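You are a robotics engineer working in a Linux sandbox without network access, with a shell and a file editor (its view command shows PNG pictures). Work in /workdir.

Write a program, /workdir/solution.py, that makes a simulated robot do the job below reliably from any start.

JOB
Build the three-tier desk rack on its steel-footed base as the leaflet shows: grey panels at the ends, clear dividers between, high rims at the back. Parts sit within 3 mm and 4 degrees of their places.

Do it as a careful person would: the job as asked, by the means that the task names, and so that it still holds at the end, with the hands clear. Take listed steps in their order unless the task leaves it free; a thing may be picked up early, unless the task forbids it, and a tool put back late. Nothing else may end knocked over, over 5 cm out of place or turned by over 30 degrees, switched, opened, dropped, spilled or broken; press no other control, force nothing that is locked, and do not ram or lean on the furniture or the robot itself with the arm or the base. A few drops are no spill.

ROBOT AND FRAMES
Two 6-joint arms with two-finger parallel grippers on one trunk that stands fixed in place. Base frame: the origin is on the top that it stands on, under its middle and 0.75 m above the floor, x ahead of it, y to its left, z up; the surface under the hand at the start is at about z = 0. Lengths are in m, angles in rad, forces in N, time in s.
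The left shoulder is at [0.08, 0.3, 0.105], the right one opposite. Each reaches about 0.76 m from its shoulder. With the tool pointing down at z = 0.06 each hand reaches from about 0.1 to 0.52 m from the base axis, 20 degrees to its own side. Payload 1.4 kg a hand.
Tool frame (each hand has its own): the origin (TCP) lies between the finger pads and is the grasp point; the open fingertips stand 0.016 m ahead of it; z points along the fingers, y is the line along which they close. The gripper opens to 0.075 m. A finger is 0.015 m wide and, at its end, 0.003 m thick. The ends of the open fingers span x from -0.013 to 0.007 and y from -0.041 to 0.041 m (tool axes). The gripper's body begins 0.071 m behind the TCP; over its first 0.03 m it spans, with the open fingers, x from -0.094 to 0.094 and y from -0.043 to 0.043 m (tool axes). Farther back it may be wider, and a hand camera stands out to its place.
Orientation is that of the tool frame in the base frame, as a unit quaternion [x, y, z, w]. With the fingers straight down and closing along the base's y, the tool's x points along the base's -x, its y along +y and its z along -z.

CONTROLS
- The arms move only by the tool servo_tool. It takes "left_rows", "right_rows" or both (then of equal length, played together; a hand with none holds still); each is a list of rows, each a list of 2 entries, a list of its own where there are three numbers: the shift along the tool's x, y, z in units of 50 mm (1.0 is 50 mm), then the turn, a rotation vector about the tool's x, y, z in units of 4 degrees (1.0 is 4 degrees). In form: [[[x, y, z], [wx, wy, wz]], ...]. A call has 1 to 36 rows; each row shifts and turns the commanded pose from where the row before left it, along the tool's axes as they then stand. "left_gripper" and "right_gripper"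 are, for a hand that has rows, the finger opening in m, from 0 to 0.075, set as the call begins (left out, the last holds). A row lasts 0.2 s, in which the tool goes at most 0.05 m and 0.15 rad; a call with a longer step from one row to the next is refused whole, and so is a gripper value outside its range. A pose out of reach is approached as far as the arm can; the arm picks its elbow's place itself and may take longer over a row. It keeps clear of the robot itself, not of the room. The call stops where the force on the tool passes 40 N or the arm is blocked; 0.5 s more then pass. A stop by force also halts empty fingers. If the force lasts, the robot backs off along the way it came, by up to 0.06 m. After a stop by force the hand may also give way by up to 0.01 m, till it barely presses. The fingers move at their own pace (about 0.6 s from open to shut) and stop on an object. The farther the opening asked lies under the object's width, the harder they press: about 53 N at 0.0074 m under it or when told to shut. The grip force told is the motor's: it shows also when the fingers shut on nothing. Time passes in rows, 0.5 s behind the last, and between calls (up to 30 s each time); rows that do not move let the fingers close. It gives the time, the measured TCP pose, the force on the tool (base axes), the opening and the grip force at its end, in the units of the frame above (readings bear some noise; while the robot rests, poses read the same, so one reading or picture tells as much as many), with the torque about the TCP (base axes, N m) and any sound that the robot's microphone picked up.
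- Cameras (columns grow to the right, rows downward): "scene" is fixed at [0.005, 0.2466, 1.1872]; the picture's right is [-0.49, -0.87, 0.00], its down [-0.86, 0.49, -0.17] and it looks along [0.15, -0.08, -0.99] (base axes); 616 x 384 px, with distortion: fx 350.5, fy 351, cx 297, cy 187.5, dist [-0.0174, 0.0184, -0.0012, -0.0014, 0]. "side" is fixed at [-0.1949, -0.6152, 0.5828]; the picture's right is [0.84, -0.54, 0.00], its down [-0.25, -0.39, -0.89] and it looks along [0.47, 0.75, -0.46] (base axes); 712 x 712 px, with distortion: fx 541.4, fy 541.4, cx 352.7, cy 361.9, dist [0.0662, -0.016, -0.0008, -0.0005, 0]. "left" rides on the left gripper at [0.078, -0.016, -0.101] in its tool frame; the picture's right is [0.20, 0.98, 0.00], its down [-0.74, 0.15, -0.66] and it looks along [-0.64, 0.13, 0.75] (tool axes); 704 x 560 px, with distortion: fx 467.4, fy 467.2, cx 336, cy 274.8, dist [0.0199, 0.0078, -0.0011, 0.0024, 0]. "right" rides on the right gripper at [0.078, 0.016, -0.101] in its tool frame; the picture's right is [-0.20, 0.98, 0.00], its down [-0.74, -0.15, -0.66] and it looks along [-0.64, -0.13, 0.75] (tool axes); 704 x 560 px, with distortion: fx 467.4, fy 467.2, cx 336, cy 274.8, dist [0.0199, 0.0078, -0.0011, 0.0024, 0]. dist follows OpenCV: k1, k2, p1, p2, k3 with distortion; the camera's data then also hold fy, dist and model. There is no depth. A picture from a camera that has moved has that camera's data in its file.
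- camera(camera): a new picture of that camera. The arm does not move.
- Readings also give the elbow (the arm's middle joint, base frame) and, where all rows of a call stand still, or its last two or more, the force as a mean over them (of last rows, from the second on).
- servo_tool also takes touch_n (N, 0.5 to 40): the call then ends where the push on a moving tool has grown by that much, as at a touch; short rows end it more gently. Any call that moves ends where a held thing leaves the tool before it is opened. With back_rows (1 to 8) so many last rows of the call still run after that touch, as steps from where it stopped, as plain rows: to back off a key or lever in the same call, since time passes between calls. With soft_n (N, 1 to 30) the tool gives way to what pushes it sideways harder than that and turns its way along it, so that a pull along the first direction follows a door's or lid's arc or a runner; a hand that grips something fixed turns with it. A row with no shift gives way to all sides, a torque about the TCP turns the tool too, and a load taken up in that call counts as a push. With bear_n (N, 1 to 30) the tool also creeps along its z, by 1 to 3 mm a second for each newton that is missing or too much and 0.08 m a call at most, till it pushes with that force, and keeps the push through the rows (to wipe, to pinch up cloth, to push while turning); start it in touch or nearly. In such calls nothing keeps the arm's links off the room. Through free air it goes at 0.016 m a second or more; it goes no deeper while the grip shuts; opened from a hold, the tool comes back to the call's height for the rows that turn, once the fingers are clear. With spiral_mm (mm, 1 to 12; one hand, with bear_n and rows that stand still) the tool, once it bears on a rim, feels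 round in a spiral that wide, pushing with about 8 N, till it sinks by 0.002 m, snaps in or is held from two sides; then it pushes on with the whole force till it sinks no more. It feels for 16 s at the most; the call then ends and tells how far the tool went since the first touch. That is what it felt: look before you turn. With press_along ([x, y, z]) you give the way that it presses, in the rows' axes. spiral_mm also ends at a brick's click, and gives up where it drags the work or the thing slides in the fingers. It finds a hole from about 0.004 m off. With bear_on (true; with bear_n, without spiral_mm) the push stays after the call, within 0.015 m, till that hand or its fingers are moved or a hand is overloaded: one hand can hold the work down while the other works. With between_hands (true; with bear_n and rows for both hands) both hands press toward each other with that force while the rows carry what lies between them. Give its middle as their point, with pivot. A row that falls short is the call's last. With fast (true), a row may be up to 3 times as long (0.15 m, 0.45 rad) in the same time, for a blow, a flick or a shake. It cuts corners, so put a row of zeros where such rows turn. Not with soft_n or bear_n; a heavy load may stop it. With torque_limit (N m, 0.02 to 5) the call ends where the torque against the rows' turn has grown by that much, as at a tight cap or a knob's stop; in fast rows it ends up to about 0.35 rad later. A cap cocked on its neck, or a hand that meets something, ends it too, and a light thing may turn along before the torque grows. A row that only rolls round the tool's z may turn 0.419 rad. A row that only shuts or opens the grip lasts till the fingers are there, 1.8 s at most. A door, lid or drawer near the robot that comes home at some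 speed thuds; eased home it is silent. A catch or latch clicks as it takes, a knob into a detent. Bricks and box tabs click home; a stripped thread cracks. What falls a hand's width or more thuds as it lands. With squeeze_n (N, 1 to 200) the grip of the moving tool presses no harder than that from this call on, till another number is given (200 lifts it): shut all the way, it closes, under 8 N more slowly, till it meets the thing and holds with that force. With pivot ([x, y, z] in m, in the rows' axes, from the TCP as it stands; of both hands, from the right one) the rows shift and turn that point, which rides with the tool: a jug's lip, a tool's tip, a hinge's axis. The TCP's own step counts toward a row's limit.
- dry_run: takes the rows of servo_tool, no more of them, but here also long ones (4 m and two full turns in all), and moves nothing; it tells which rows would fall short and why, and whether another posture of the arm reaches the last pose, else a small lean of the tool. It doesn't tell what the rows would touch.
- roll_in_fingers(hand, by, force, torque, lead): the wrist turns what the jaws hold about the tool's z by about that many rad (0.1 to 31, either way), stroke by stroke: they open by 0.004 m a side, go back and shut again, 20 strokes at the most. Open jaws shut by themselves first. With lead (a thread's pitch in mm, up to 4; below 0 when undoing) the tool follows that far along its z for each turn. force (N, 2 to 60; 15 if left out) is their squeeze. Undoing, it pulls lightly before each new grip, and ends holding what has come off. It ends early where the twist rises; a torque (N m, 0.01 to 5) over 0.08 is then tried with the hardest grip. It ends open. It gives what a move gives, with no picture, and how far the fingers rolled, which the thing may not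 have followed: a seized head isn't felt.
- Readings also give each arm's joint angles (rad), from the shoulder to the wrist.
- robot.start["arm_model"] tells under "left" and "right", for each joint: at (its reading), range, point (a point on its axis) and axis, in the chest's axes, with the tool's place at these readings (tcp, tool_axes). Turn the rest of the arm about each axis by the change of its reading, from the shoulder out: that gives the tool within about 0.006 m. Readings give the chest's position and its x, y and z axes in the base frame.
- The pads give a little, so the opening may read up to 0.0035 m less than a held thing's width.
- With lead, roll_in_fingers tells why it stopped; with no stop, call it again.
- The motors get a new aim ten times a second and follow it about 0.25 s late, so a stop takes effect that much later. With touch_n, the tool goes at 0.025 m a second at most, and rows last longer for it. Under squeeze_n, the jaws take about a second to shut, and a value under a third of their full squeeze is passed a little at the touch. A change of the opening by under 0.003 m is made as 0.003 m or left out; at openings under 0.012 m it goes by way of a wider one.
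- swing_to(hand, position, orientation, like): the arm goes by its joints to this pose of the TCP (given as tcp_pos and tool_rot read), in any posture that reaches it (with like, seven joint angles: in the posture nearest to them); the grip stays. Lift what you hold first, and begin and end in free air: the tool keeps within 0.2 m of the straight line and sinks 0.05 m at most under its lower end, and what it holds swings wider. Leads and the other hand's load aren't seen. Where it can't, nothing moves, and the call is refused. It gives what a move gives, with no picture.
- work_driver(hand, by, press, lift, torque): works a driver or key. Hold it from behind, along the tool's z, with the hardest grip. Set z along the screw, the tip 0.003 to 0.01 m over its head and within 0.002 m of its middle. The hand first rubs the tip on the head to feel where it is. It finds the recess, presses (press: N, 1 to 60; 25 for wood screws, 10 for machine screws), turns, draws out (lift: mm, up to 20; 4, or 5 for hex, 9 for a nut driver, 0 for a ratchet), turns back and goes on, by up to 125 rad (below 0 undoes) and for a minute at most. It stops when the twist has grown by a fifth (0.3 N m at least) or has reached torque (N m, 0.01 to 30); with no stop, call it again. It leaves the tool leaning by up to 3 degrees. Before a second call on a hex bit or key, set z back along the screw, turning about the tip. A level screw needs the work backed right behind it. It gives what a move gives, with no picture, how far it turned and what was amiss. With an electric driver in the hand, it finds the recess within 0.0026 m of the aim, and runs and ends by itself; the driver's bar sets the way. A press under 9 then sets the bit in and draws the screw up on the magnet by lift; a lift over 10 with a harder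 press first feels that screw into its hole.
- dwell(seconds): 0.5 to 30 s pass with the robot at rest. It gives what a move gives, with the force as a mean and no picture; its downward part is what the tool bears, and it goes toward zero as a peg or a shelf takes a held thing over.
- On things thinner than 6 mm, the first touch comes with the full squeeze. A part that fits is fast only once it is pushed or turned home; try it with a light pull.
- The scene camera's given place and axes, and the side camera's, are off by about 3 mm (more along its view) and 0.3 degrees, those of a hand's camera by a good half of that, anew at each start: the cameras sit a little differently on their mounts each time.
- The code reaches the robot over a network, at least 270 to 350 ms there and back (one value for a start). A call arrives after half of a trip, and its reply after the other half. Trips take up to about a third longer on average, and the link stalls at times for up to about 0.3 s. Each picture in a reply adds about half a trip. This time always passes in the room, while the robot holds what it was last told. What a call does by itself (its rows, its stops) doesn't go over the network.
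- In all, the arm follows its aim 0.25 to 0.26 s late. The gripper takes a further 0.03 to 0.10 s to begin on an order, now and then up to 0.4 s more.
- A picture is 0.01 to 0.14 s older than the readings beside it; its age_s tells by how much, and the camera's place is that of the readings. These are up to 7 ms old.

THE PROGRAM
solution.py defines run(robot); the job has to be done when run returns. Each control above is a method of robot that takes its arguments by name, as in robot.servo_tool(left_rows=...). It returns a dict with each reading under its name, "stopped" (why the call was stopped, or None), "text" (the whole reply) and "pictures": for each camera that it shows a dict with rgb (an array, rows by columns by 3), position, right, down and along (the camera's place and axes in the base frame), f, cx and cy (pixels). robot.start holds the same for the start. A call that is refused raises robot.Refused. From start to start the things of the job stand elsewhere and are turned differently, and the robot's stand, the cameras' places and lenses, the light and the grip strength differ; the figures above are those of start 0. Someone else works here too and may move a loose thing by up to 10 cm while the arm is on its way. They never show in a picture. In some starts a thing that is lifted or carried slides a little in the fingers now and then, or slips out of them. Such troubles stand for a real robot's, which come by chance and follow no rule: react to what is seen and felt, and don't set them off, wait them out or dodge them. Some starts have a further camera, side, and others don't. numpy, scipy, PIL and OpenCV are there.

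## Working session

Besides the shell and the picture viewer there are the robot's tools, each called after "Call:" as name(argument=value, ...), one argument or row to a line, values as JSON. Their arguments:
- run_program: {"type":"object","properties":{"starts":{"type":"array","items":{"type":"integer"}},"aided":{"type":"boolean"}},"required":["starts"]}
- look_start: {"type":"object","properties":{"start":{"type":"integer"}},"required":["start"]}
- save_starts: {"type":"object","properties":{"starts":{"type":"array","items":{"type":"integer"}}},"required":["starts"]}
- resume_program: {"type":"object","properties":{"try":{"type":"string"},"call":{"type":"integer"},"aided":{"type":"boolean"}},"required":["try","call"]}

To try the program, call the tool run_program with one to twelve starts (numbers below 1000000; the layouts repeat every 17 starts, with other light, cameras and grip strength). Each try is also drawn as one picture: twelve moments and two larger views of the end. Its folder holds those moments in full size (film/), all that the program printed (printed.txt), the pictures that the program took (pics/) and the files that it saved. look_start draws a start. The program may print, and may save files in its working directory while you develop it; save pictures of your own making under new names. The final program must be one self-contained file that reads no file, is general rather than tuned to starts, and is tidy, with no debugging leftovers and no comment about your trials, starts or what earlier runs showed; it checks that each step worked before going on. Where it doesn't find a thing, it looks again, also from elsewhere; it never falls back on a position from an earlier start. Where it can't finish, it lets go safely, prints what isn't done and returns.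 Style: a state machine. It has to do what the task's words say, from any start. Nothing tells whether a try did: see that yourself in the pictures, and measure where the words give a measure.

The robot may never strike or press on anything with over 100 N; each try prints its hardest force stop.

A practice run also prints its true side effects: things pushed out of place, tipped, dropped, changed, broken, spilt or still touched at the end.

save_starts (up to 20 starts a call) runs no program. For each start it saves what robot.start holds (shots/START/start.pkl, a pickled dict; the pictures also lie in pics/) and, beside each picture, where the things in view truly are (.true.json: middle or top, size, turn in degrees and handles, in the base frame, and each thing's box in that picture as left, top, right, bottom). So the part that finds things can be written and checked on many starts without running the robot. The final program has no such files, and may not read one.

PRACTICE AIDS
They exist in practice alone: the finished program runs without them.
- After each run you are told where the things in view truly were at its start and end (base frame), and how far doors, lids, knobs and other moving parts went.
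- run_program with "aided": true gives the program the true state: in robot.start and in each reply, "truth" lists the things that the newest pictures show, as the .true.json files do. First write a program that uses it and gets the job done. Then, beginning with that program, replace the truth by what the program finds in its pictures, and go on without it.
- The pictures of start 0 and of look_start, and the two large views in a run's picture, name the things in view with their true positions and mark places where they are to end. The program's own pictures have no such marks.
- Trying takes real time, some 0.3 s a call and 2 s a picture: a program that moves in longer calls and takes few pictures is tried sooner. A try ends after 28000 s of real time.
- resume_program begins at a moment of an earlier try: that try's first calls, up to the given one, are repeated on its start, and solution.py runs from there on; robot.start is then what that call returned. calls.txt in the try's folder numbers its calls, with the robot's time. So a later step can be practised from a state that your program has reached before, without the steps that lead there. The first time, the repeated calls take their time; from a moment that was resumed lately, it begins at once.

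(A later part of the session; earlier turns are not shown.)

View /workdir/view/scenes0.png

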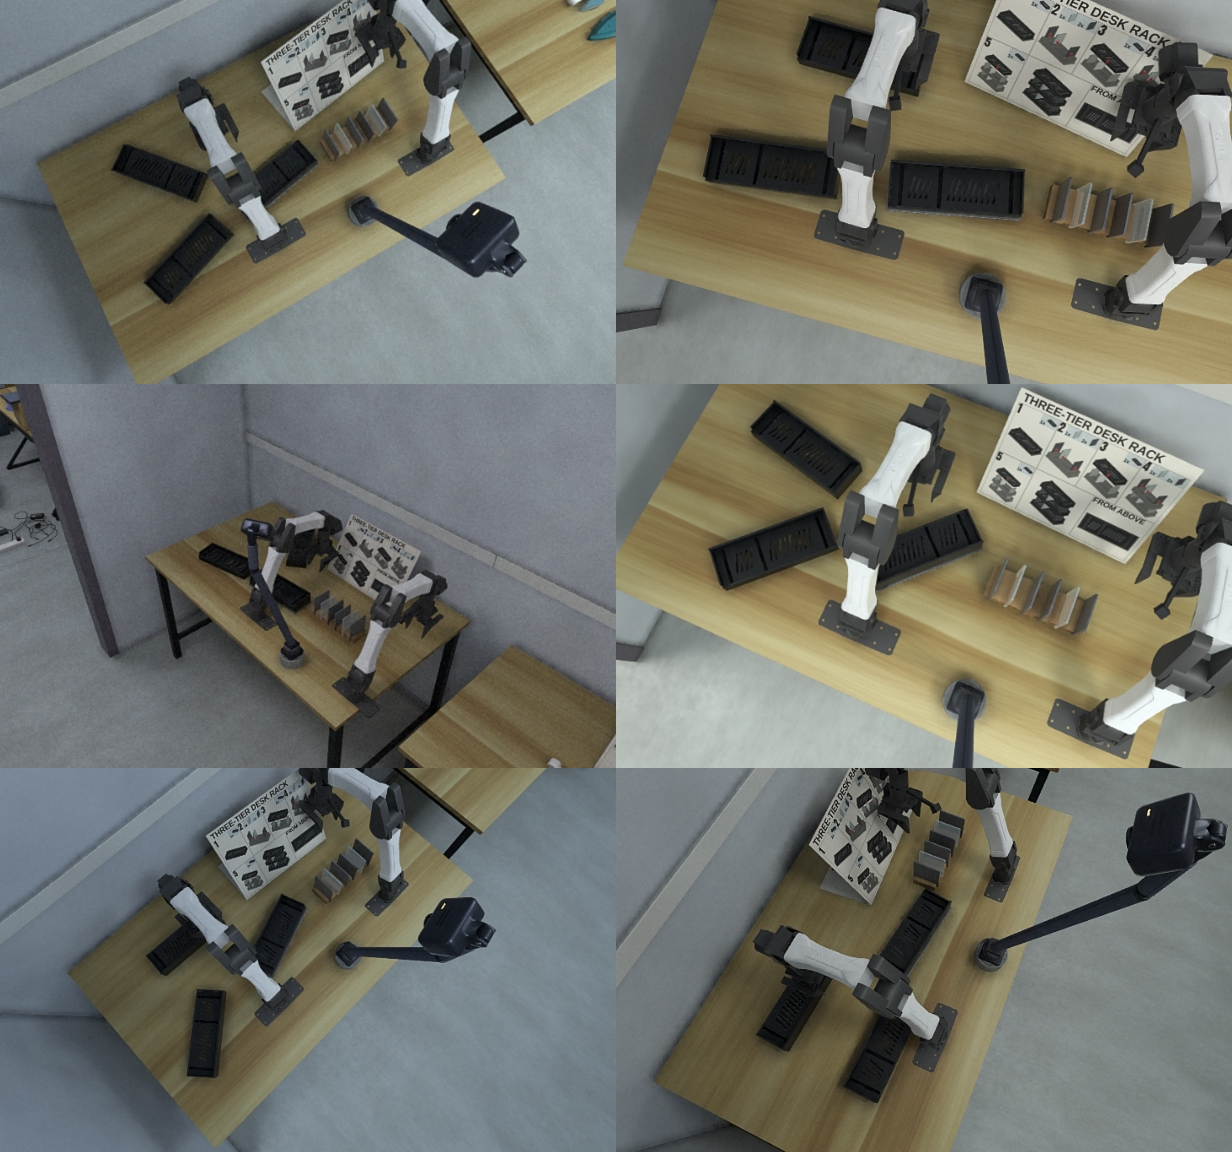

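View /workdir/view/scenes1.png

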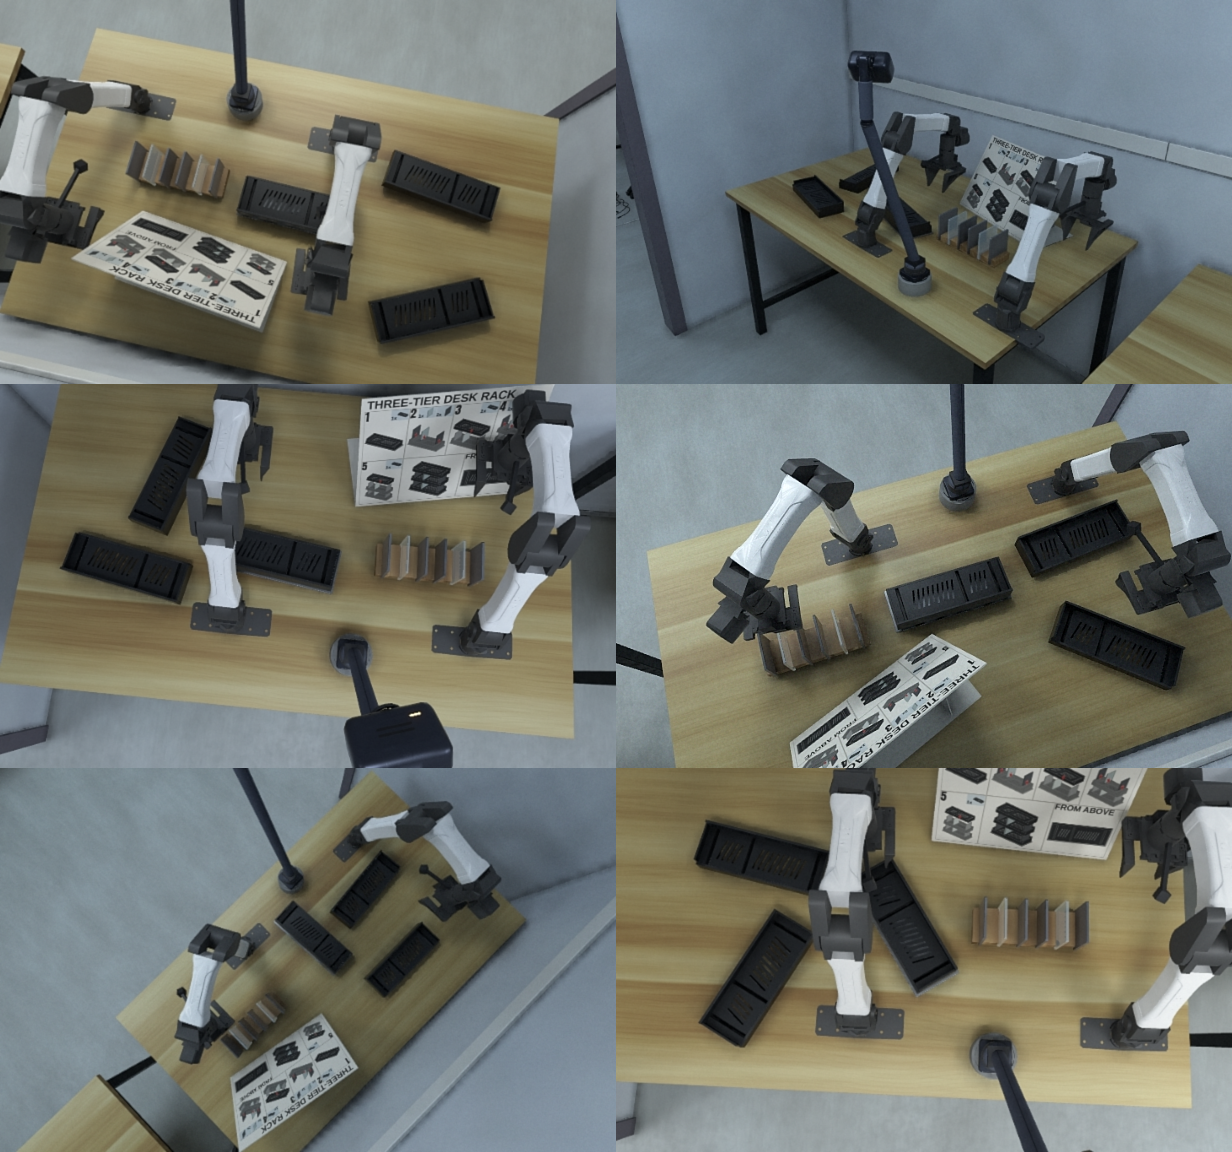

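View /workdir/view/scenes2.png

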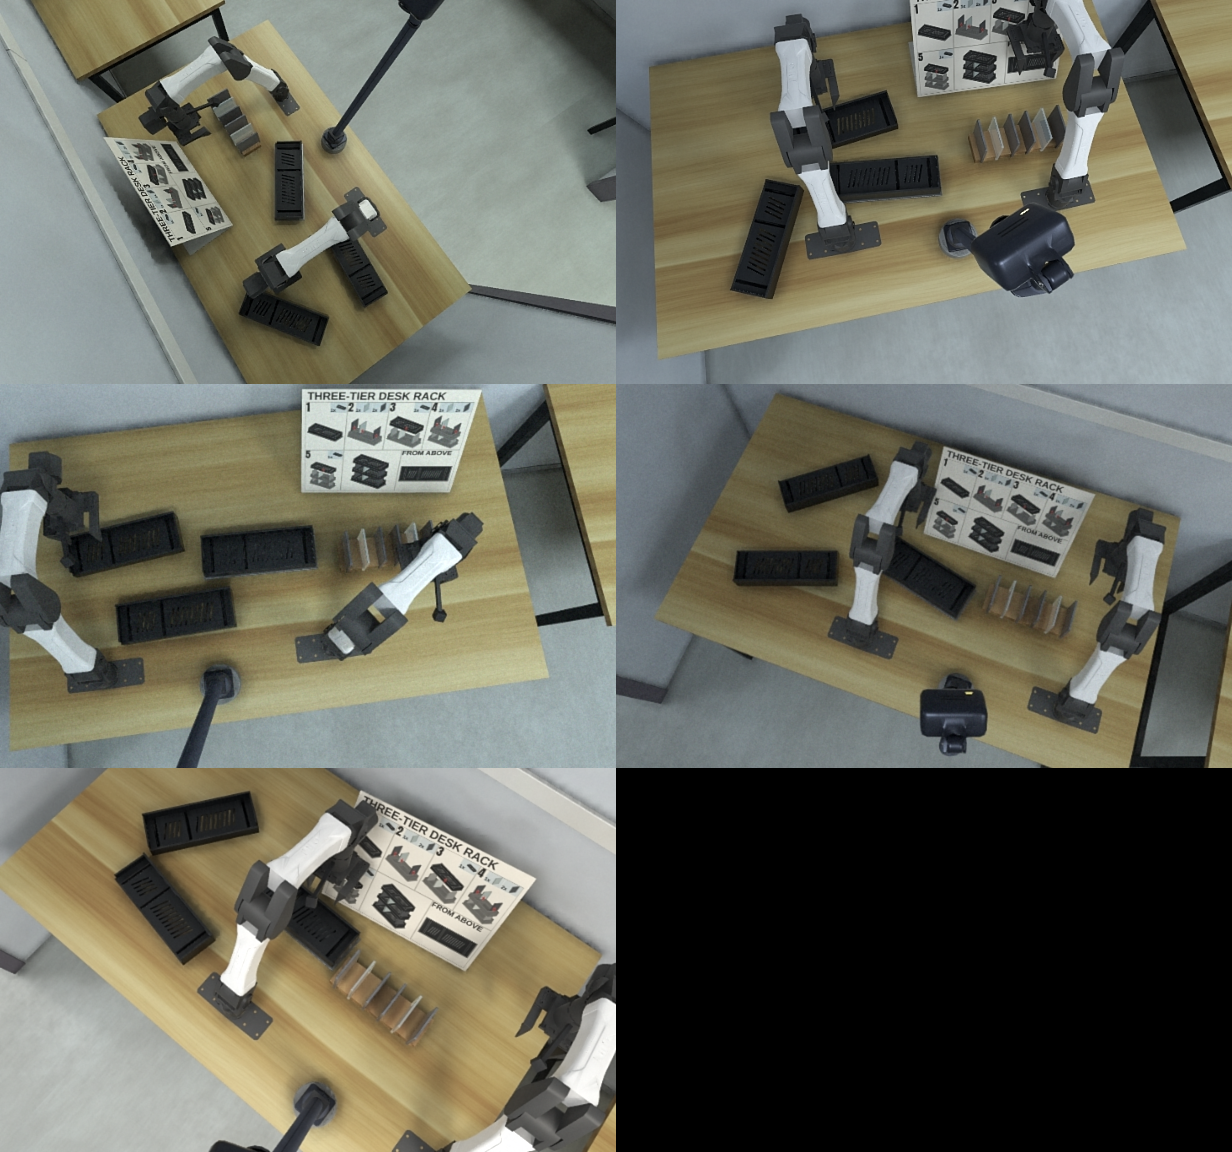

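Call:
look_start(
  start=3,
)

```text
time_s: 0.0
left_tcp_pos: [0.3974, 0.2939, 0.1144]
left_tool_rot: [-0.003, 1.0, -0.005, -0.006]
left_contact_force: [0.2, -0.4, -0.2]
left_wrist_torque: [-0.01, 0.01, 0.03]
left_width: 0.075
left_grasp_force: 0.1
left_joint angles: [0.01, 0.438, 0.0, 1.333, 1.382, 1.56, 0.016]
left_elbow: [0.192, 0.2991, 0.3441]
right_tcp_pos: [0.398, -0.295, 0.1217]
right_tool_rot: [0.003, 1.0, 0.005, -0.011]
right_contact_force: [0.1, 0.0, 0.2]
right_wrist_torque: [0.0, 0.04, 0.03]
right_width: 0.075
right_grasp_force: 0.1
right_joint angles: [0.009, 0.452, 0.0, 1.283, 1.426, 1.559, 0.012]
right_elbow: [0.195, -0.299, 0.342]
chest position: [0.0001, 0.0001, 0.105]
chest axes: [[1.0, 0.0, 0.0], [0.0, 1.0, 0.0], [0.0, 0.0, 1.0]]
pictures: runs/002_start3/pics/000_scene.png, runs/002_start3/pics/000_right.png, runs/002_start3/pics/000_left.png, runs/002_start3/pics/000_side.png
```

```bash
cd /workdir; python3 -c "
from PIL import Image
ims=[Image.open(f'shots/{s}/pics/000_side.png') for s in range(17)]
print([i.size for i in ims])
W=Image.new('RGB',(400*5,400*4))
for j,i in enumerate(ims):
    W.paste(i.resize((400,400)),((j%5)*400,(j//5)*400))
W.save('view/sides.png')
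"
```

```text
[(712, 712), (712, 712), (712, 712), (712, 712), (712, 712), (712, 712), (712, 712), (712, 712), (712, 712), (712, 712), (712, 712), (712, 712), (712, 712), (712, 712), (712, 712), (712, 712), (712, 712)]
```

View /workdir/view/sides.png

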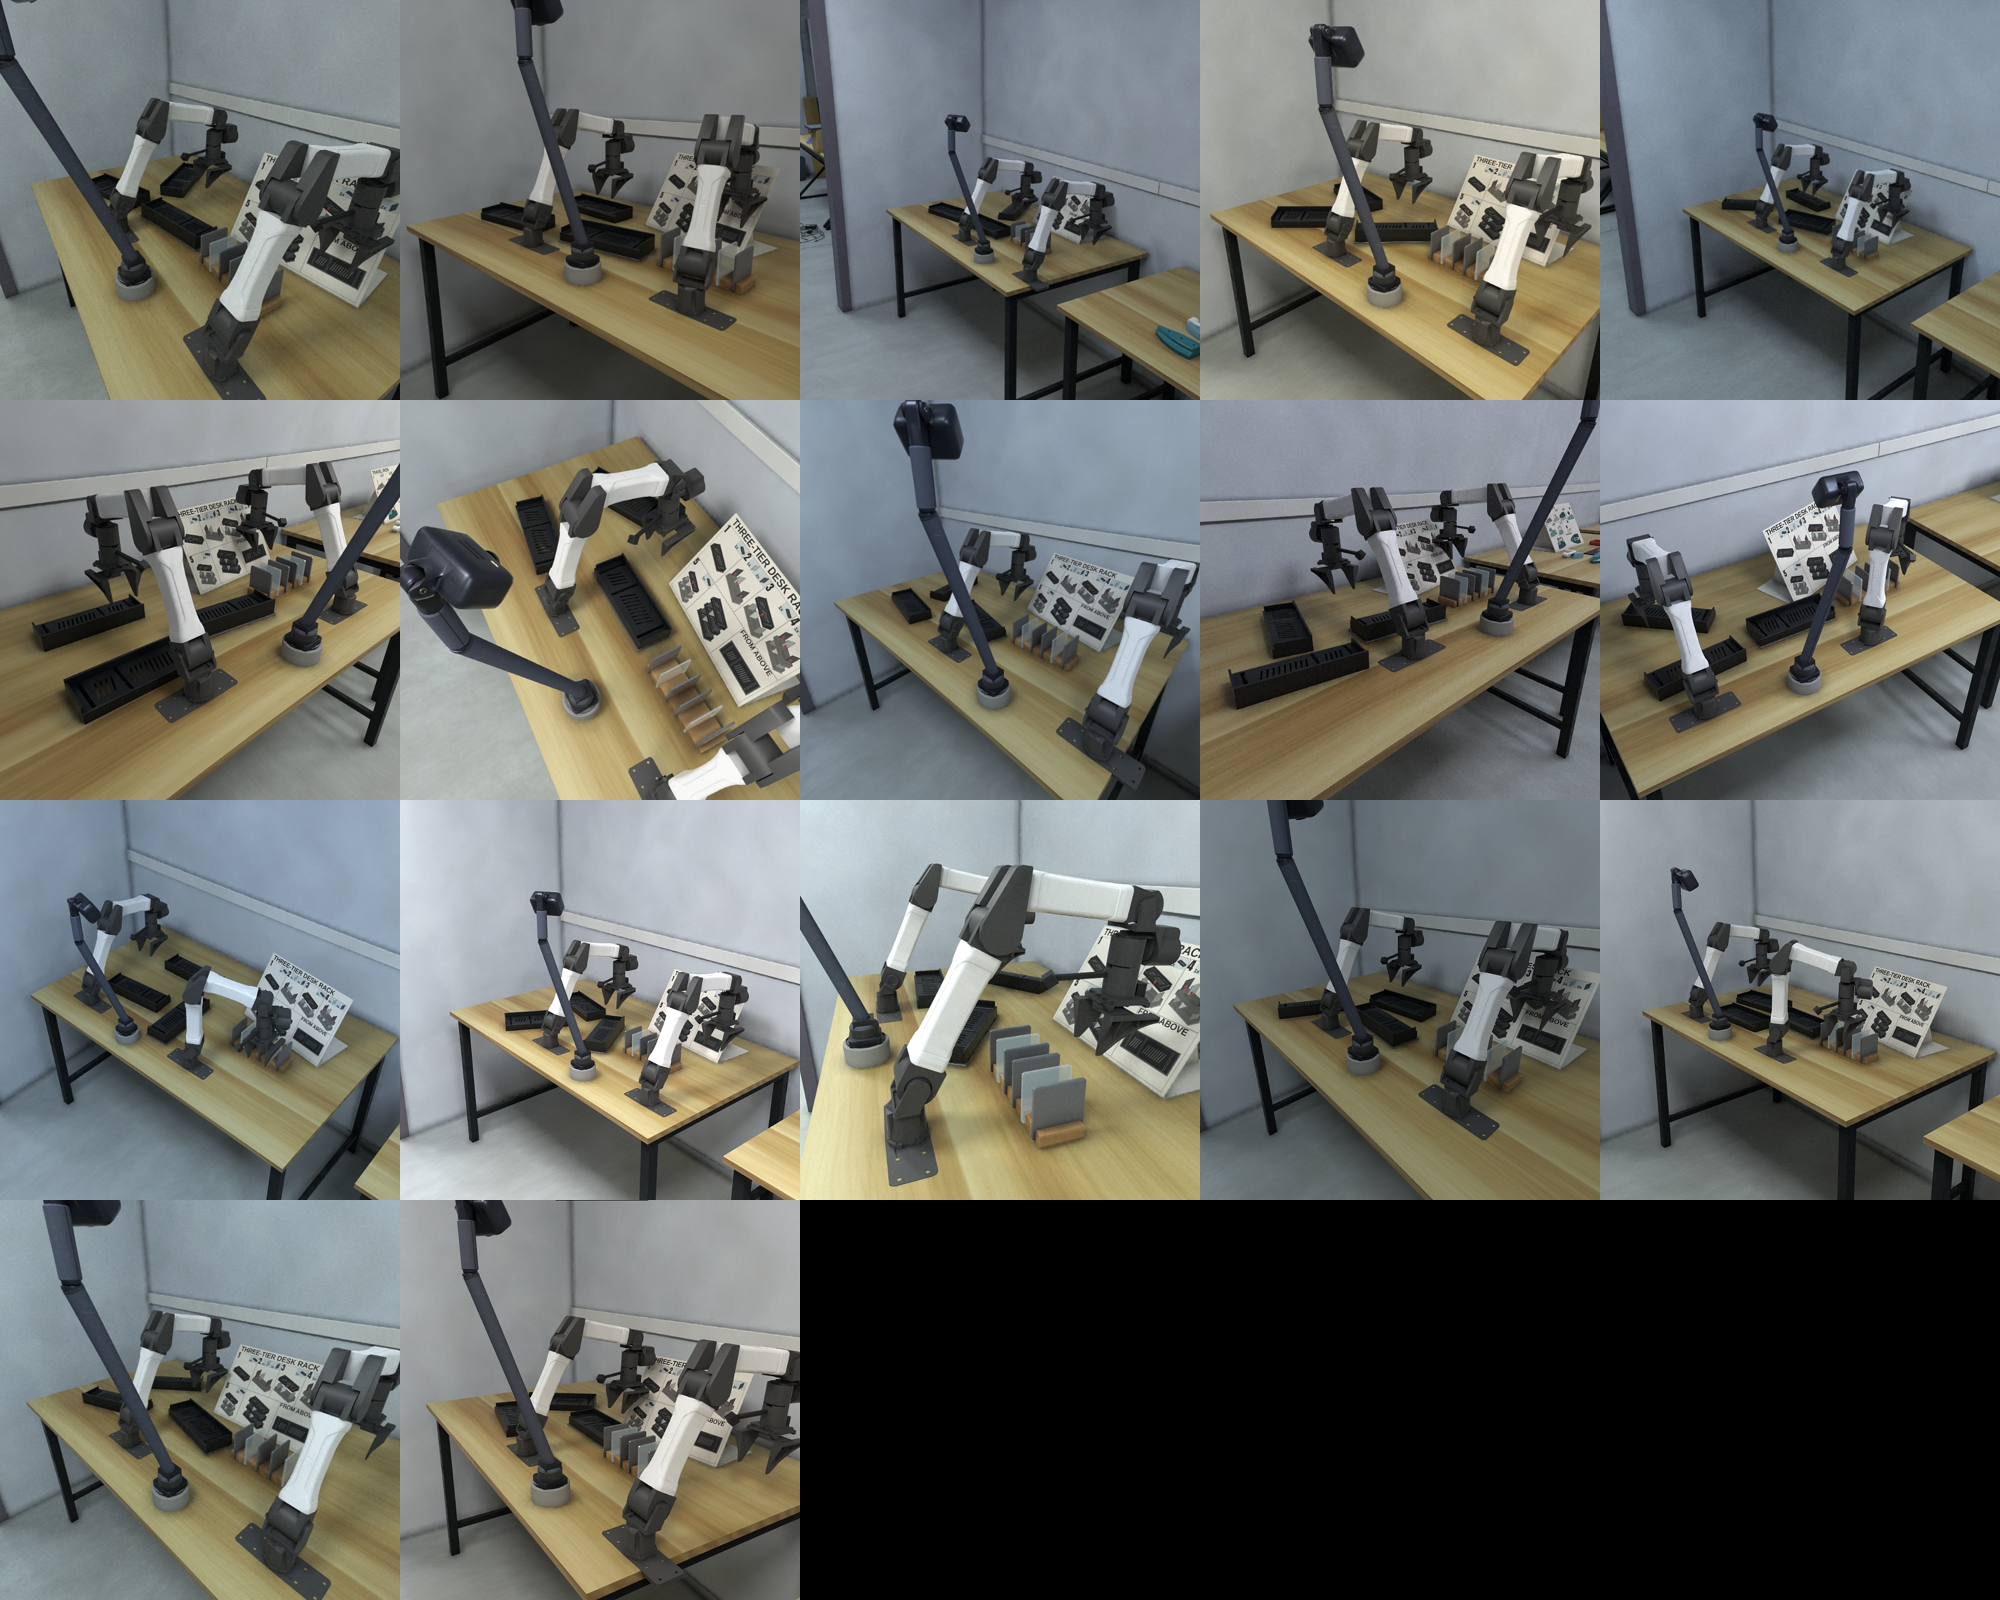

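View /workdir/runs/002_start3/pics/000_side.png

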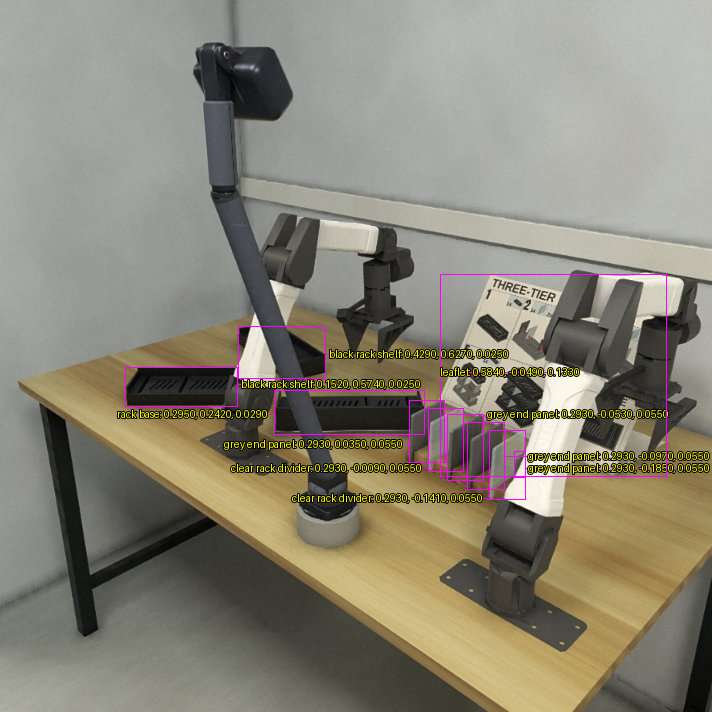

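```bash
mkdir -p /workdir/dev && cd /workdir && cat > dev/base0.py <<'EOF'
import numpy as np, time, pickle, os, sys
from scipy.spatial.transform import Rotation as Rot
np.set_printoptions(precision=4, suppress=True, linewidth=160)

def rv(v): return Rot.from_rotvec(v).as_matrix()
def logr(R): return Rot.from_matrix(R).as_rotvec()
DOWN=np.diag([-1.,1,-1])
def down(yaw=0., pitch=0.):
    """tool down, camera looks toward heading yaw; pitch>0 tilts fingers outward"""
    return rv([0,0,yaw])@rv([0,-pitch,0])@DOWN
def pose(r,h): return np.array(r[h+'_tcp_pos']), Rot.from_quat(r[h+'_tool_rot']).as_matrix()
def rows_between(p0,R0,p1,R1,step=0.04,ang=0.13,nmin=1):
    w=logr(R0.T@R1)
    n=max(nmin,int(np.ceil(np.linalg.norm(p1-p0)/step)),int(np.ceil(np.linalg.norm(w)/ang)))
    rows=[];R=R0
    for i in range(n):
        rows.append([list(R.T@(p1-p0)/n/0.05),list(w/n/np.radians(4))]); R=R@rv(w/n)
    return [[[float(x) for x in a],[float(x) for x in b]] for a,b in rows]
LOG=[]
def keep(tag,r):
    LOG.append((tag,r))
    return r
def dump():
    pickle.dump(LOG,open('log.pkl','wb'))
def show(tag,r,h):
    p,R=pose(r,h)
    print(tag,'t',r['time_s'],'p',p,'rot',np.degrees(logr(R@DOWN.T)),'F',r[h+'_contact_force'],'w',r[h+'_width'],'q',r[h+'_joint angles'],'stop',r['stopped'],list(r.get('pictures',{})))
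EOF
cat > dev/e1.py <<'EOF'
def run(robot):
    print(os.getcwd(), os.listdir('.'), os.path.exists('/workdir/dev'))
    print([a for a in dir(robot) if not a.startswith('_')])
    r=robot.start; keep('start',r)
    def go(h,p,R,tag,**k):
        nonlocal r
        p0,R0=pose(r,h)
        rows=rows_between(p0,R0,np.array(p),R)
        t=time.time()
        r=robot.servo_tool(**{h+'_rows':rows},**k); keep(tag,r); show(tag,r,h); print('   want',p,np.degrees(logr(R@DOWN.T)),'real',time.time()-t)
    def cam(c,tag):
        t=time.time()
        x=robot.camera(camera=c); keep(tag,x); print('  cam',c,x['time_s'] if 'time_s' in x else None,time.time()-t)
        return x
    go('left',[0.35,0.35,0.25],down(),'l up')
    print(r['text'])
    go('right',[0.35,-0.3,0.25],down(),'r up')
    x=cam('scene','scene'); print(x['text'], list(x))
    go('right',[0.38,-0.15,0.30],down(0,0.3),'r leaf1'); cam('right','leaf1')
    go('right',[0.43,-0.15,0.28],down(0,0.6),'r leaf2'); cam('right','leaf2')
    go('right',[0.43,-0.02,0.28],down(0.1,0.6),'r leaf3'); cam('right','leaf3')
    go('right',[0.43,0.07,0.26],down(0.1,0.6),'r leaf4'); cam('right','leaf4')
    go('right',[0.43,-0.03,0.20],down(0.1,0.6),'r leaf5'); cam('right','leaf5')
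    go('right',[0.36,-0.1,0.20],down(0,0),'r pan1'); cam('right','pan1')
    go('right',[0.29,-0.1,0.16],down(1.2,0),'r pan2'); cam('right','pan2')
    go('right',[0.35,-0.3,0.25],down(),'r back')
    go('left',[0.33,0.26,0.20],down(0.8),'l base'); cam('left','base1')
    go('left',[0.31,0.26,0.10],down(0.8),'l base'); cam('left','base2')
    go('left',[0.38,0.16,0.10],down(-0.8),'l base'); cam('left','base3')
    go('left',[0.30,0.24,0.10],down(-0.8),'l base'); cam('left','base4')
    go('left',[0.43,0.6,0.20],down(0),'l shelf'); cam('left','shelf1')
    go('left',[0.44,0.58,0.09],down(0),'l shelf'); cam('left','shelf2')
    dump()
EOF
cat dev/base0.py dev/e1.py > solution.py
```

```text
(no output)
```

Call:
run_program(
  starts=[3],
  aided=true,
)

```text
start 3: the program ran to its end; ended at 31 s after 30 calls; force stops 0; side effects: none; picture: runs/003_start3/film.png
truly, at the start (base frame, m): rack base middle [0.295, 0.242, 0.029], turned 136.0 degrees; grey end panel middle [0.293, 0.035, 0.055], turned -90.0 degrees; clear rack divider middle [0.293, -0.009, 0.055], turned -90.0 degrees; grey end panel middle [0.293, -0.053, 0.055], turned -90.0 degrees; black rack shelf middle [0.152, 0.574, 0.025], turned -45.0 degrees; grey end panel middle [0.293, -0.097, 0.055], turned -90.0 degrees; clear rack divider middle [0.293, -0.141, 0.055], turned -90.0 degrees; grey end panel middle [0.293, -0.185, 0.055], turned -90.0 degrees; black rack shelf middle [0.429, 0.627, 0.025], turned -104.0 degrees; leaflet middle [0.584, -0.049, 0.133], turned -94.0 degrees
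truly, at the end (base frame, m): rack base middle [0.295, 0.242, 0.029], turned 136.0 degrees; grey end panel middle [0.293, 0.035, 0.055], turned -90.0 degrees; clear rack divider middle [0.293, -0.009, 0.055], turned -90.0 degrees; grey end panel middle [0.293, -0.053, 0.055], turned -90.0 degrees; black rack shelf middle [0.152, 0.574, 0.025], turned -45.0 degrees; grey end panel middle [0.293, -0.097, 0.055], turned -90.0 degrees; clear rack divider middle [0.293, -0.141, 0.055], turned -90.0 degrees; grey end panel middle [0.293, -0.185, 0.055], turned -90.0 degrees; black rack shelf middle [0.429, 0.627, 0.025], turned -104.0 degrees; leaflet middle [0.584, -0.049, 0.133], turned -94.0 degrees
p None []
   want [0.43, -0.03, 0.2] [  1.7189 -34.3485   5.5566] real 1.0617938041687012
  cam right None 1.2562854290008545
r pan1 t 12.5 p [ 0.3982 -0.0673  0.201 ] rot [  1.0355 -18.6394   2.1861] F [-4.9, -3.5, -5.5] w 0.075 q [0.613, 0.525, 0.0, 0.833, 1.503, 1.735, 0.552] stop None []
   want [0.36, -0.1, 0.2] [0. 0. 0.] real 1.0764825344085693
  cam right None 1.2688772678375244
r pan2 t 15.7 p [ 0.2889 -0.0958  0.155 ] rot [ 0.6064  1.8191 66.5799] F [4.1, 3.1, 1.5] w 0.075 q [0.775, 0.326, 0.0, 1.328, 1.515, 1.555, -0.389] stop None []
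   want [0.29, -0.1, 0.16] [ 0.      0.     68.7549] real 2.4855315685272217
  cam right None 1.3067469596862793
r back t 17.1 p [ 0.295  -0.1101  0.1614] rot [ 1.2086  1.2086 64.4193] F [3.4, 2.9, 3.3] w 0.075 q [0.724, 0.3, 0.0, 1.333, 1.525, 1.548, -0.401] stop None []
   want [0.35, -0.3, 0.25] [0. 0. 0.] real 0.7559335231781006
l base t 18.2 p [0.3734 0.3032 0.1638] rot [-0.5736 -0.4589  8.6039] F [4.7, 0.4, 2.4] w 0.075 q [-0.031, 0.339, 0.0, 1.271, 1.524, 1.56, 0.119] stop None []
   want [0.33, 0.26, 0.2] [ 0.      0.     45.8366] real 0.7521266937255859
  cam left None 1.5906322002410889
l base t 20.4 p [0.3014 0.2595 0.1037] rot [ 0.4707  2.2357 45.0663] F [3.2, 1.0, 0.9] w 0.075 q [0.03, 0.042, 0.0, 1.874, 1.264, 1.564, 0.815] stop None []
   want [0.31, 0.26, 0.1] [ 0.      0.     45.8366] real 1.641453742980957
  cam left None 1.3242340087890625
l base t 24.2 p [0.3865 0.1619 0.1027] rot [  0.7029  -2.3428 -41.4682] F [-4.7, 3.1, -1.5] w 0.075 q [0.442, 0.45, 0.0, 1.356, 1.297, 1.587, -0.281] stop None []
   want [0.38, 0.16, 0.1] [  0.       0.     -45.8366] real 2.3790111541748047
  cam left None 1.5661311149597168
l base t 26.1 p [0.3035 0.2416 0.1014] rot [  0.8248   1.5317 -47.1306] F [2.8, -1.3, 1.4] w 0.075 q [0.33, 0.089, 0.0, 1.831, 1.248, 1.587, -0.492] stop None []
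   want [0.3, 0.24, 0.1] [  0.       0.     -45.8366] real 1.2065691947937012
  cam left None 1.2736279964447021
l shelf t 28.6 p [0.3804 0.449  0.1559] rot [  1.8431  -1.3823 -20.5045] F [-4.5, -2.5, -3.2] w 0.075 q [-0.347, 0.429, 0.0, 1.175, 1.501, 1.585, -0.705] stop None []
   want [0.43, 0.6, 0.2] [0. 0. 0.] real 1.5390818119049072
  cam left None 1.2901594638824463
l shelf t 30.2 p [0.3928 0.4875 0.1317] rot [  0.       0.4597 -15.4012] F [-4.5, -3.3, -2.7] w 0.075 q [-0.436, 0.599, 0.0, 1.019, 1.532, 1.576, -0.705] stop None []
   want [0.44, 0.58, 0.09] [0. 0. 0.] real 1.236926794052124
  cam left None 1.6162376403808594
```

```bash
cd /workdir; ls runs/003_start3 runs/003_start3/pics; cat runs/003_start3/printed.txt; cat runs/003_start3/calls.txt | cut -c1-200 | head -20
```

```text
runs/003_start3:
calls.txt
film
film.png
log.pkl
pics
printed.txt
solution.py

runs/003_start3/pics:
000_left.json
000_left.png
000_right.json
000_right.png
000_scene.json
000_scene.png
000_side.json
000_side.png
003_scene.json
003_scene.png
005_right.json
005_right.png
007_right.json
007_right.png
009_right.json
009_right.png
012_right.json
012_right.png
014_right.json
014_right.png
016_right.json
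016_right.png
019_right.json
019_right.png
023_left.json
023_left.png
025_left.json
025_left.png
028_left.json
028_left.png
030_left.json
030_left.png
032_left.json
032_left.png
035_left.json
035_left.png
/workdir/runs/003_start3 ['.link', 'solution.py', 'printed.txt', 'pics'] True
['Refused', 'start']
l up t 1.1 p [0.3837 0.3104 0.1518] rot [-0.5729  0.8021  0.9167] F [-0.4, -1.5, -1.9] w 0.075 q [-0.035, 0.4, 0.0, 1.241, 1.517, 1.56, -0.019] stop None []
   want [0.35, 0.35, 0.25] [0. 0. 0.] real 0.810326337814331
time_s: 1.1
left_tcp_pos: [0.3837, 0.3104, 0.1518]
left_tool_rot: [-0.008, 1.0, -0.005, -0.007]
left_contact_force: [-0.4, -1.5, -1.9]
left_wrist_torque: [-0.02, -0.07, 0.05]
left_width: 0.075
left_grasp_force: 0.0
left_joint angles: [-0.035, 0.4, 0.0, 1.241, 1.517, 1.56, -0.019]
left_elbow: [0.1821, 0.304, 0.3478]
left hand out of reach, approached as far as the arm can: row 2 (row 2: joint 4 at its end (1 is at the shoulder); short by 0.026 m and 0.0 rad)
right_tcp_pos: [0.3981, -0.2948, 0.1217]
right_tool_rot: [0.003, 1.0, 0.006, -0.011]
right_contact_force: [1.4, 0.3, 0.1]
right_wrist_torque: [0.0, -0.01, -0.01]
right_width: 0.075
right_grasp_force: 0.2
right_joint angles: [0.009, 0.452, 0.0, 1.283, 1.426, 1.559, 0.012]
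right_elbow: [0.195, -0.299, 0.342]
left joints allow a turn about the tool's z of: [2.094, -2.094]
chest position: [0.0001, 0.0001, 0.105]
chest axes: [[1.0, 0.0, 0.0], [0.0, 1.0, 0.0], [0.0, 0.0, 1.0]]
r up t 2.3 p [ 0.3852 -0.2953  0.1472] rot [ 0.5729  1.8333 -0.3437] F [-0.1, 0.7, -2.6] w 0.075 q [0.007, 0.421, 0.0, 1.23, 1.522, 1.56, 0.012] stop None []
   want [0.35, -0.3, 0.25] [0. 0. 0.] real 0.850872278213501
  cam scene None 1.239253044128418
taken ['stopped', 'text', 'taken', 'truth', 'pictures']
r leaf1 t 3.7 p [ 0.384  -0.2907  0.1535] rot [0.6875 0.6875 0.    ] F [0.7, -0.6, -2.3] w 0.075 q [0.019, 0.4, 0.0, 1.23, 1.524, 1.559, 0.019] stop None []
   want [0.38, -0.15, 0.3] [  0.     -17.1887   0.    ] real 0.7696733474731445
  cam right None 1.1656205654144287
r leaf2 t 5.9 p [ 0.4194 -0.1467  0.2867] rot [  0.9302 -34.1853   1.7441] F [-3.4, -1.1, -4.6] w 0.075 q [0.463, 0.309, 0.0, 0.84, 1.438, 1.803, 0.365] stop None []
   want [0.43, -0.15, 0.28] [  0.     -34.3775   0.    ] real 1.3320906162261963
  cam right None 1.187089443206787
r leaf3 t 7.5 p [ 0.4331 -0.0927  0.2883] rot [  1.516  -36.5002   2.3323] F [-3.1, -3.2, -4.0] w 0.075 q [0.579, 0.506, 0.0, 0.539, 1.524, 1.869, 0.449] stop None []
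   want [0.43, -0.02, 0.28] [  1.7189 -34.3485   5.5566] real 0.9124143123626709
  cam right None 1.2132437229156494
r leaf4 t 8.9 p [ 0.4293 -0.0875  0.2862] rot [  1.049  -36.2482   2.2145] F [-4.0, -3.5, -4.6] w 0.075 q [0.599, 0.511, 0.0, 0.538, 1.534, 1.885, 0.469] stop None []
   want [0.43, 0.07, 0.26] [  1.7189 -34.3485   5.5566] real 1.1222505569458008
  cam right None 1.1056416034698486
r leaf5 t 10.7 p [ 0.4279 -0.0349  0.1865] rot [ -0.1162 -31.8291   6.1567] F [3.7, 2.6, 3.1] w 0.075 q [0.696, 0.475, 0.0, 1.025, 1.182, 1.894, 0.51] stop None []
   want [0.43, -0.03, 0.2] [  1.7189 -34.3485   5.5566] real 1.0617938041687012
  cam right None 1.2562854290008545
r pan1 t 12.5 p [ 0.3982 -0.0673  0.201 ] rot [  1.0355 -18.6394   2.1861] F [-4.9, -3.5, -5.5] w 0.075 q [0.613, 0.525, 0.0, 0.833, 1.503, 1.735, 0.552] stop None []
   want [0.36, -0.1, 0.2] [0. 0. 0.] real 1.0764825344085693
  cam right None 1.2688772678375244
r pan2 t 15.7 p [ 0.2889 -0.0958  0.155 ] rot [ 0.6064  1.8191 66.5799] F [4.1, 3.1, 1.5] w 0.075 q [0.775, 0.326, 0.0, 1.328, 1.515, 1.555, -0.389] stop None []
   want [0.29, -0.1, 0.16] [ 0.      0.     68.7549] real 2.4855315685272217
  cam right None 1.3067469596862793
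r back t 17.1 p [ 0.295  -0.1101  0.1614] rot [ 1.2086  1.2086 64.4193] F [3.4, 2.9, 3.3] w 0.075 q [0.724, 0.3, 0.0, 1.333, 1.525, 1.548, -0.401] stop None []
   want [0.35, -0.3, 0.25] [0. 0. 0.] real 0.7559335231781006
l base t 18.2 p [0.3734 0.3032 0.1638] rot [-0.5736 -0.4589  8.6039] F [4.7, 0.4, 2.4] w 0.075 q [-0.031, 0.339, 0.0, 1.271, 1.524, 1.56, 0.119] stop None []
   want [0.33, 0.26, 0.2] [ 0.      0.     45.8366] real 0.7521266937255859
  cam left None 1.5906322002410889
l base t 20.4 p [0.3014 0.2595 0.1037] rot [ 0.4707  2.2357 45.0663] F [3.2, 1.0, 0.9] w 0.075 q [0.03, 0.042, 0.0, 1.874, 1.264, 1.564, 0.815] stop None []
   want [0.31, 0.26, 0.1] [ 0.      0.     45.8366] real 1.641453742980957
  cam left None 1.3242340087890625
l base t 24.2 p [0.3865 0.1619 0.1027] rot [  0.7029  -2.3428 -41.4682] F [-4.7, 3.1, -1.5] w 0.075 q [0.442, 0.45, 0.0, 1.356, 1.297, 1.587, -0.281] stop None []
   want [0.38, 0.16, 0.1] [  0.       0.     -45.8366] real 2.3790111541748047
  cam left None 1.5661311149597168
l base t 26.1 p [0.3035 0.2416 0.1014] rot [  0.8248   1.5317 -47.1306] F [2.8, -1.3, 1.4] w 0.075 q [0.33, 0.089, 0.0, 1.831, 1.248, 1.587, -0.492] stop None []
   want [0.3, 0.24, 0.1] [  0.       0.     -45.8366] real 1.2065691947937012
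  cam left None 1.2736279964447021
l shelf t 28.6 p [0.3804 0.449  0.1559] rot [  1.8431  -1.3823 -20.5045] F [-4.5, -2.5, -3.2] w 0.075 q [-0.347, 0.429, 0.0, 1.175, 1.501, 1.585, -0.705] stop None []
   want [0.43, 0.6, 0.2] [0. 0. 0.] real 1.5390818119049072
  cam left None 1.2901594638824463
l shelf t 30.2 p [0.3928 0.4875 0.1317] rot [  0.       0.4597 -15.4012] F [-4.5, -3.3, -2.7] w 0.075 q [-0.436, 0.599, 0.0, 1.019, 1.532, 1.576, -0.705] stop None []
   want [0.44, 0.58, 0.09] [0. 0. 0.] real 1.236926794052124
  cam left None 1.6162376403808594
1 1.1 s servo_tool
2 2.3 s servo_tool
3 2.5 s camera
4 3.7 s servo_tool
5 3.9 s camera
6 5.9 s servo_tool
7 6.1 s camera
8 7.5 s servo_tool
9 7.7 s camera
10 8.9 s servo_tool
11 9.1 s camera
12 10.7 s servo_tool
13 10.9 s camera
14 12.5 s servo_tool
15 12.8 s camera
16 15.7 s servo_tool
17 15.9 s camera
18 17.1 s servo_tool
19 18.2 s servo_tool
20 18.5 s camera
```

```bash
cd /workdir; cat > dev/mont.py <<'EOF'
import sys
from PIL import Image, ImageDraw
# usage: mont.py out cols scale rot files...
out=sys.argv[1]; cols=int(sys.argv[2]); sc=float(sys.argv[3]); rot=int(sys.argv[4]); fs=sys.argv[5:]
ims=[]
for f in fs:
    i=Image.open(f).convert('RGB')
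    if rot: i=i.rotate(rot,expand=True)
    i=i.resize((int(i.width*sc),int(i.height*sc)),Image.LANCZOS)
    ImageDraw.Draw(i).text((4,4),'/'.join(f.split('/')[-3:]),fill=(255,255,0)); ims.append(i)
w=max(i.width for i in ims);h=max(i.height for i in ims)
W=Image.new('RGB',(w*cols,h*((len(ims)+cols-1)//cols)))
for j,i in enumerate(ims): W.paste(i,((j%cols)*w,(j//cols)*h))
W.save(out)
EOF
d=runs/003_start3/pics; python3 dev/mont.py view/a.png 2 1.2 180 $d/007_right.png $d/009_right.png $d/014_right.png $d/016_right.png
```

```text
(no output)
```

View /workdir/view/a.png

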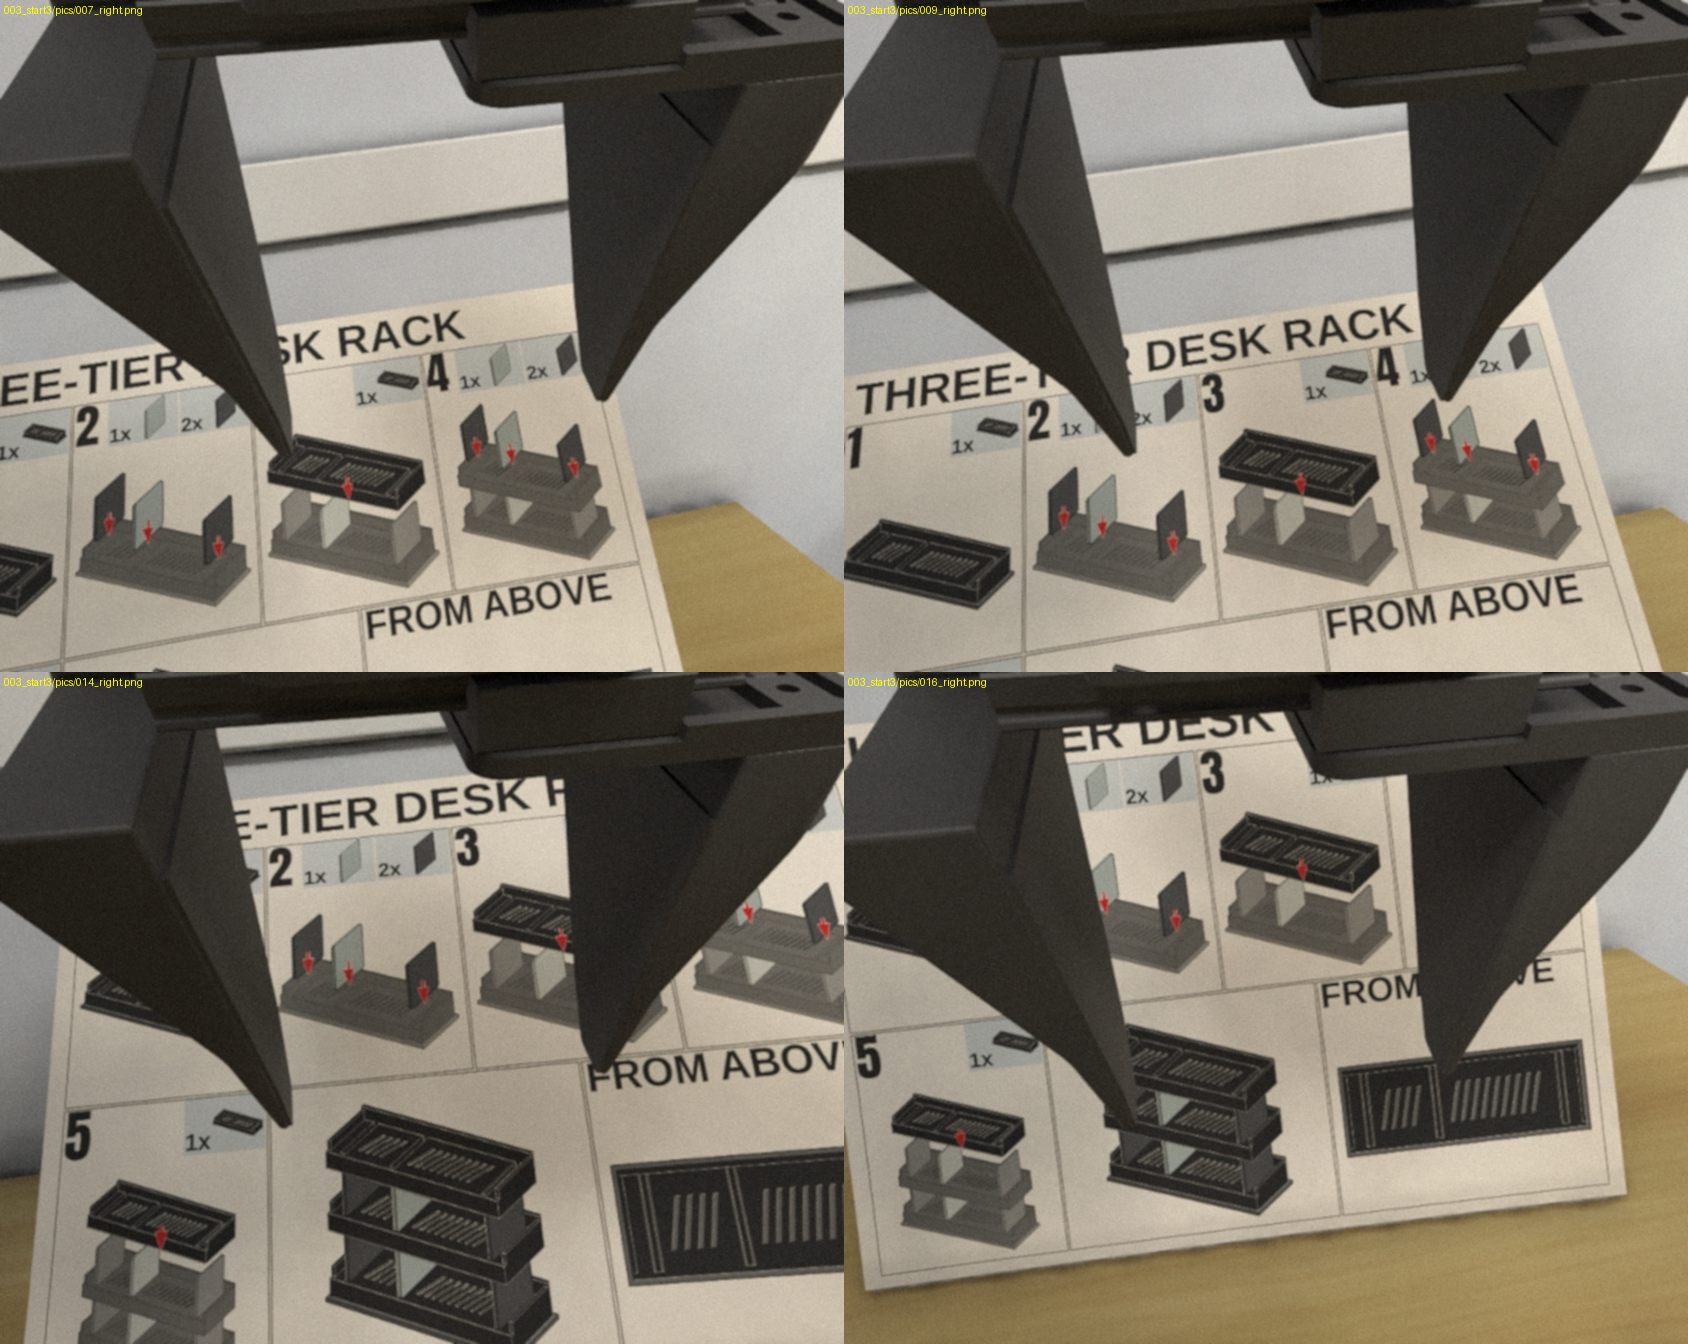

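```bash
cd /workdir; d=runs/003_start3/pics; python3 dev/mont.py view/a.png 2 1.2 180 $d/023_left.png $d/025_left.png $d/028_left.png $d/030_left.png;  python3 dev/mont.py view/b.png 2 1.2 180 $d/019_right.png $d/032_left.png $d/035_left.png
```

```text
(no output)
```

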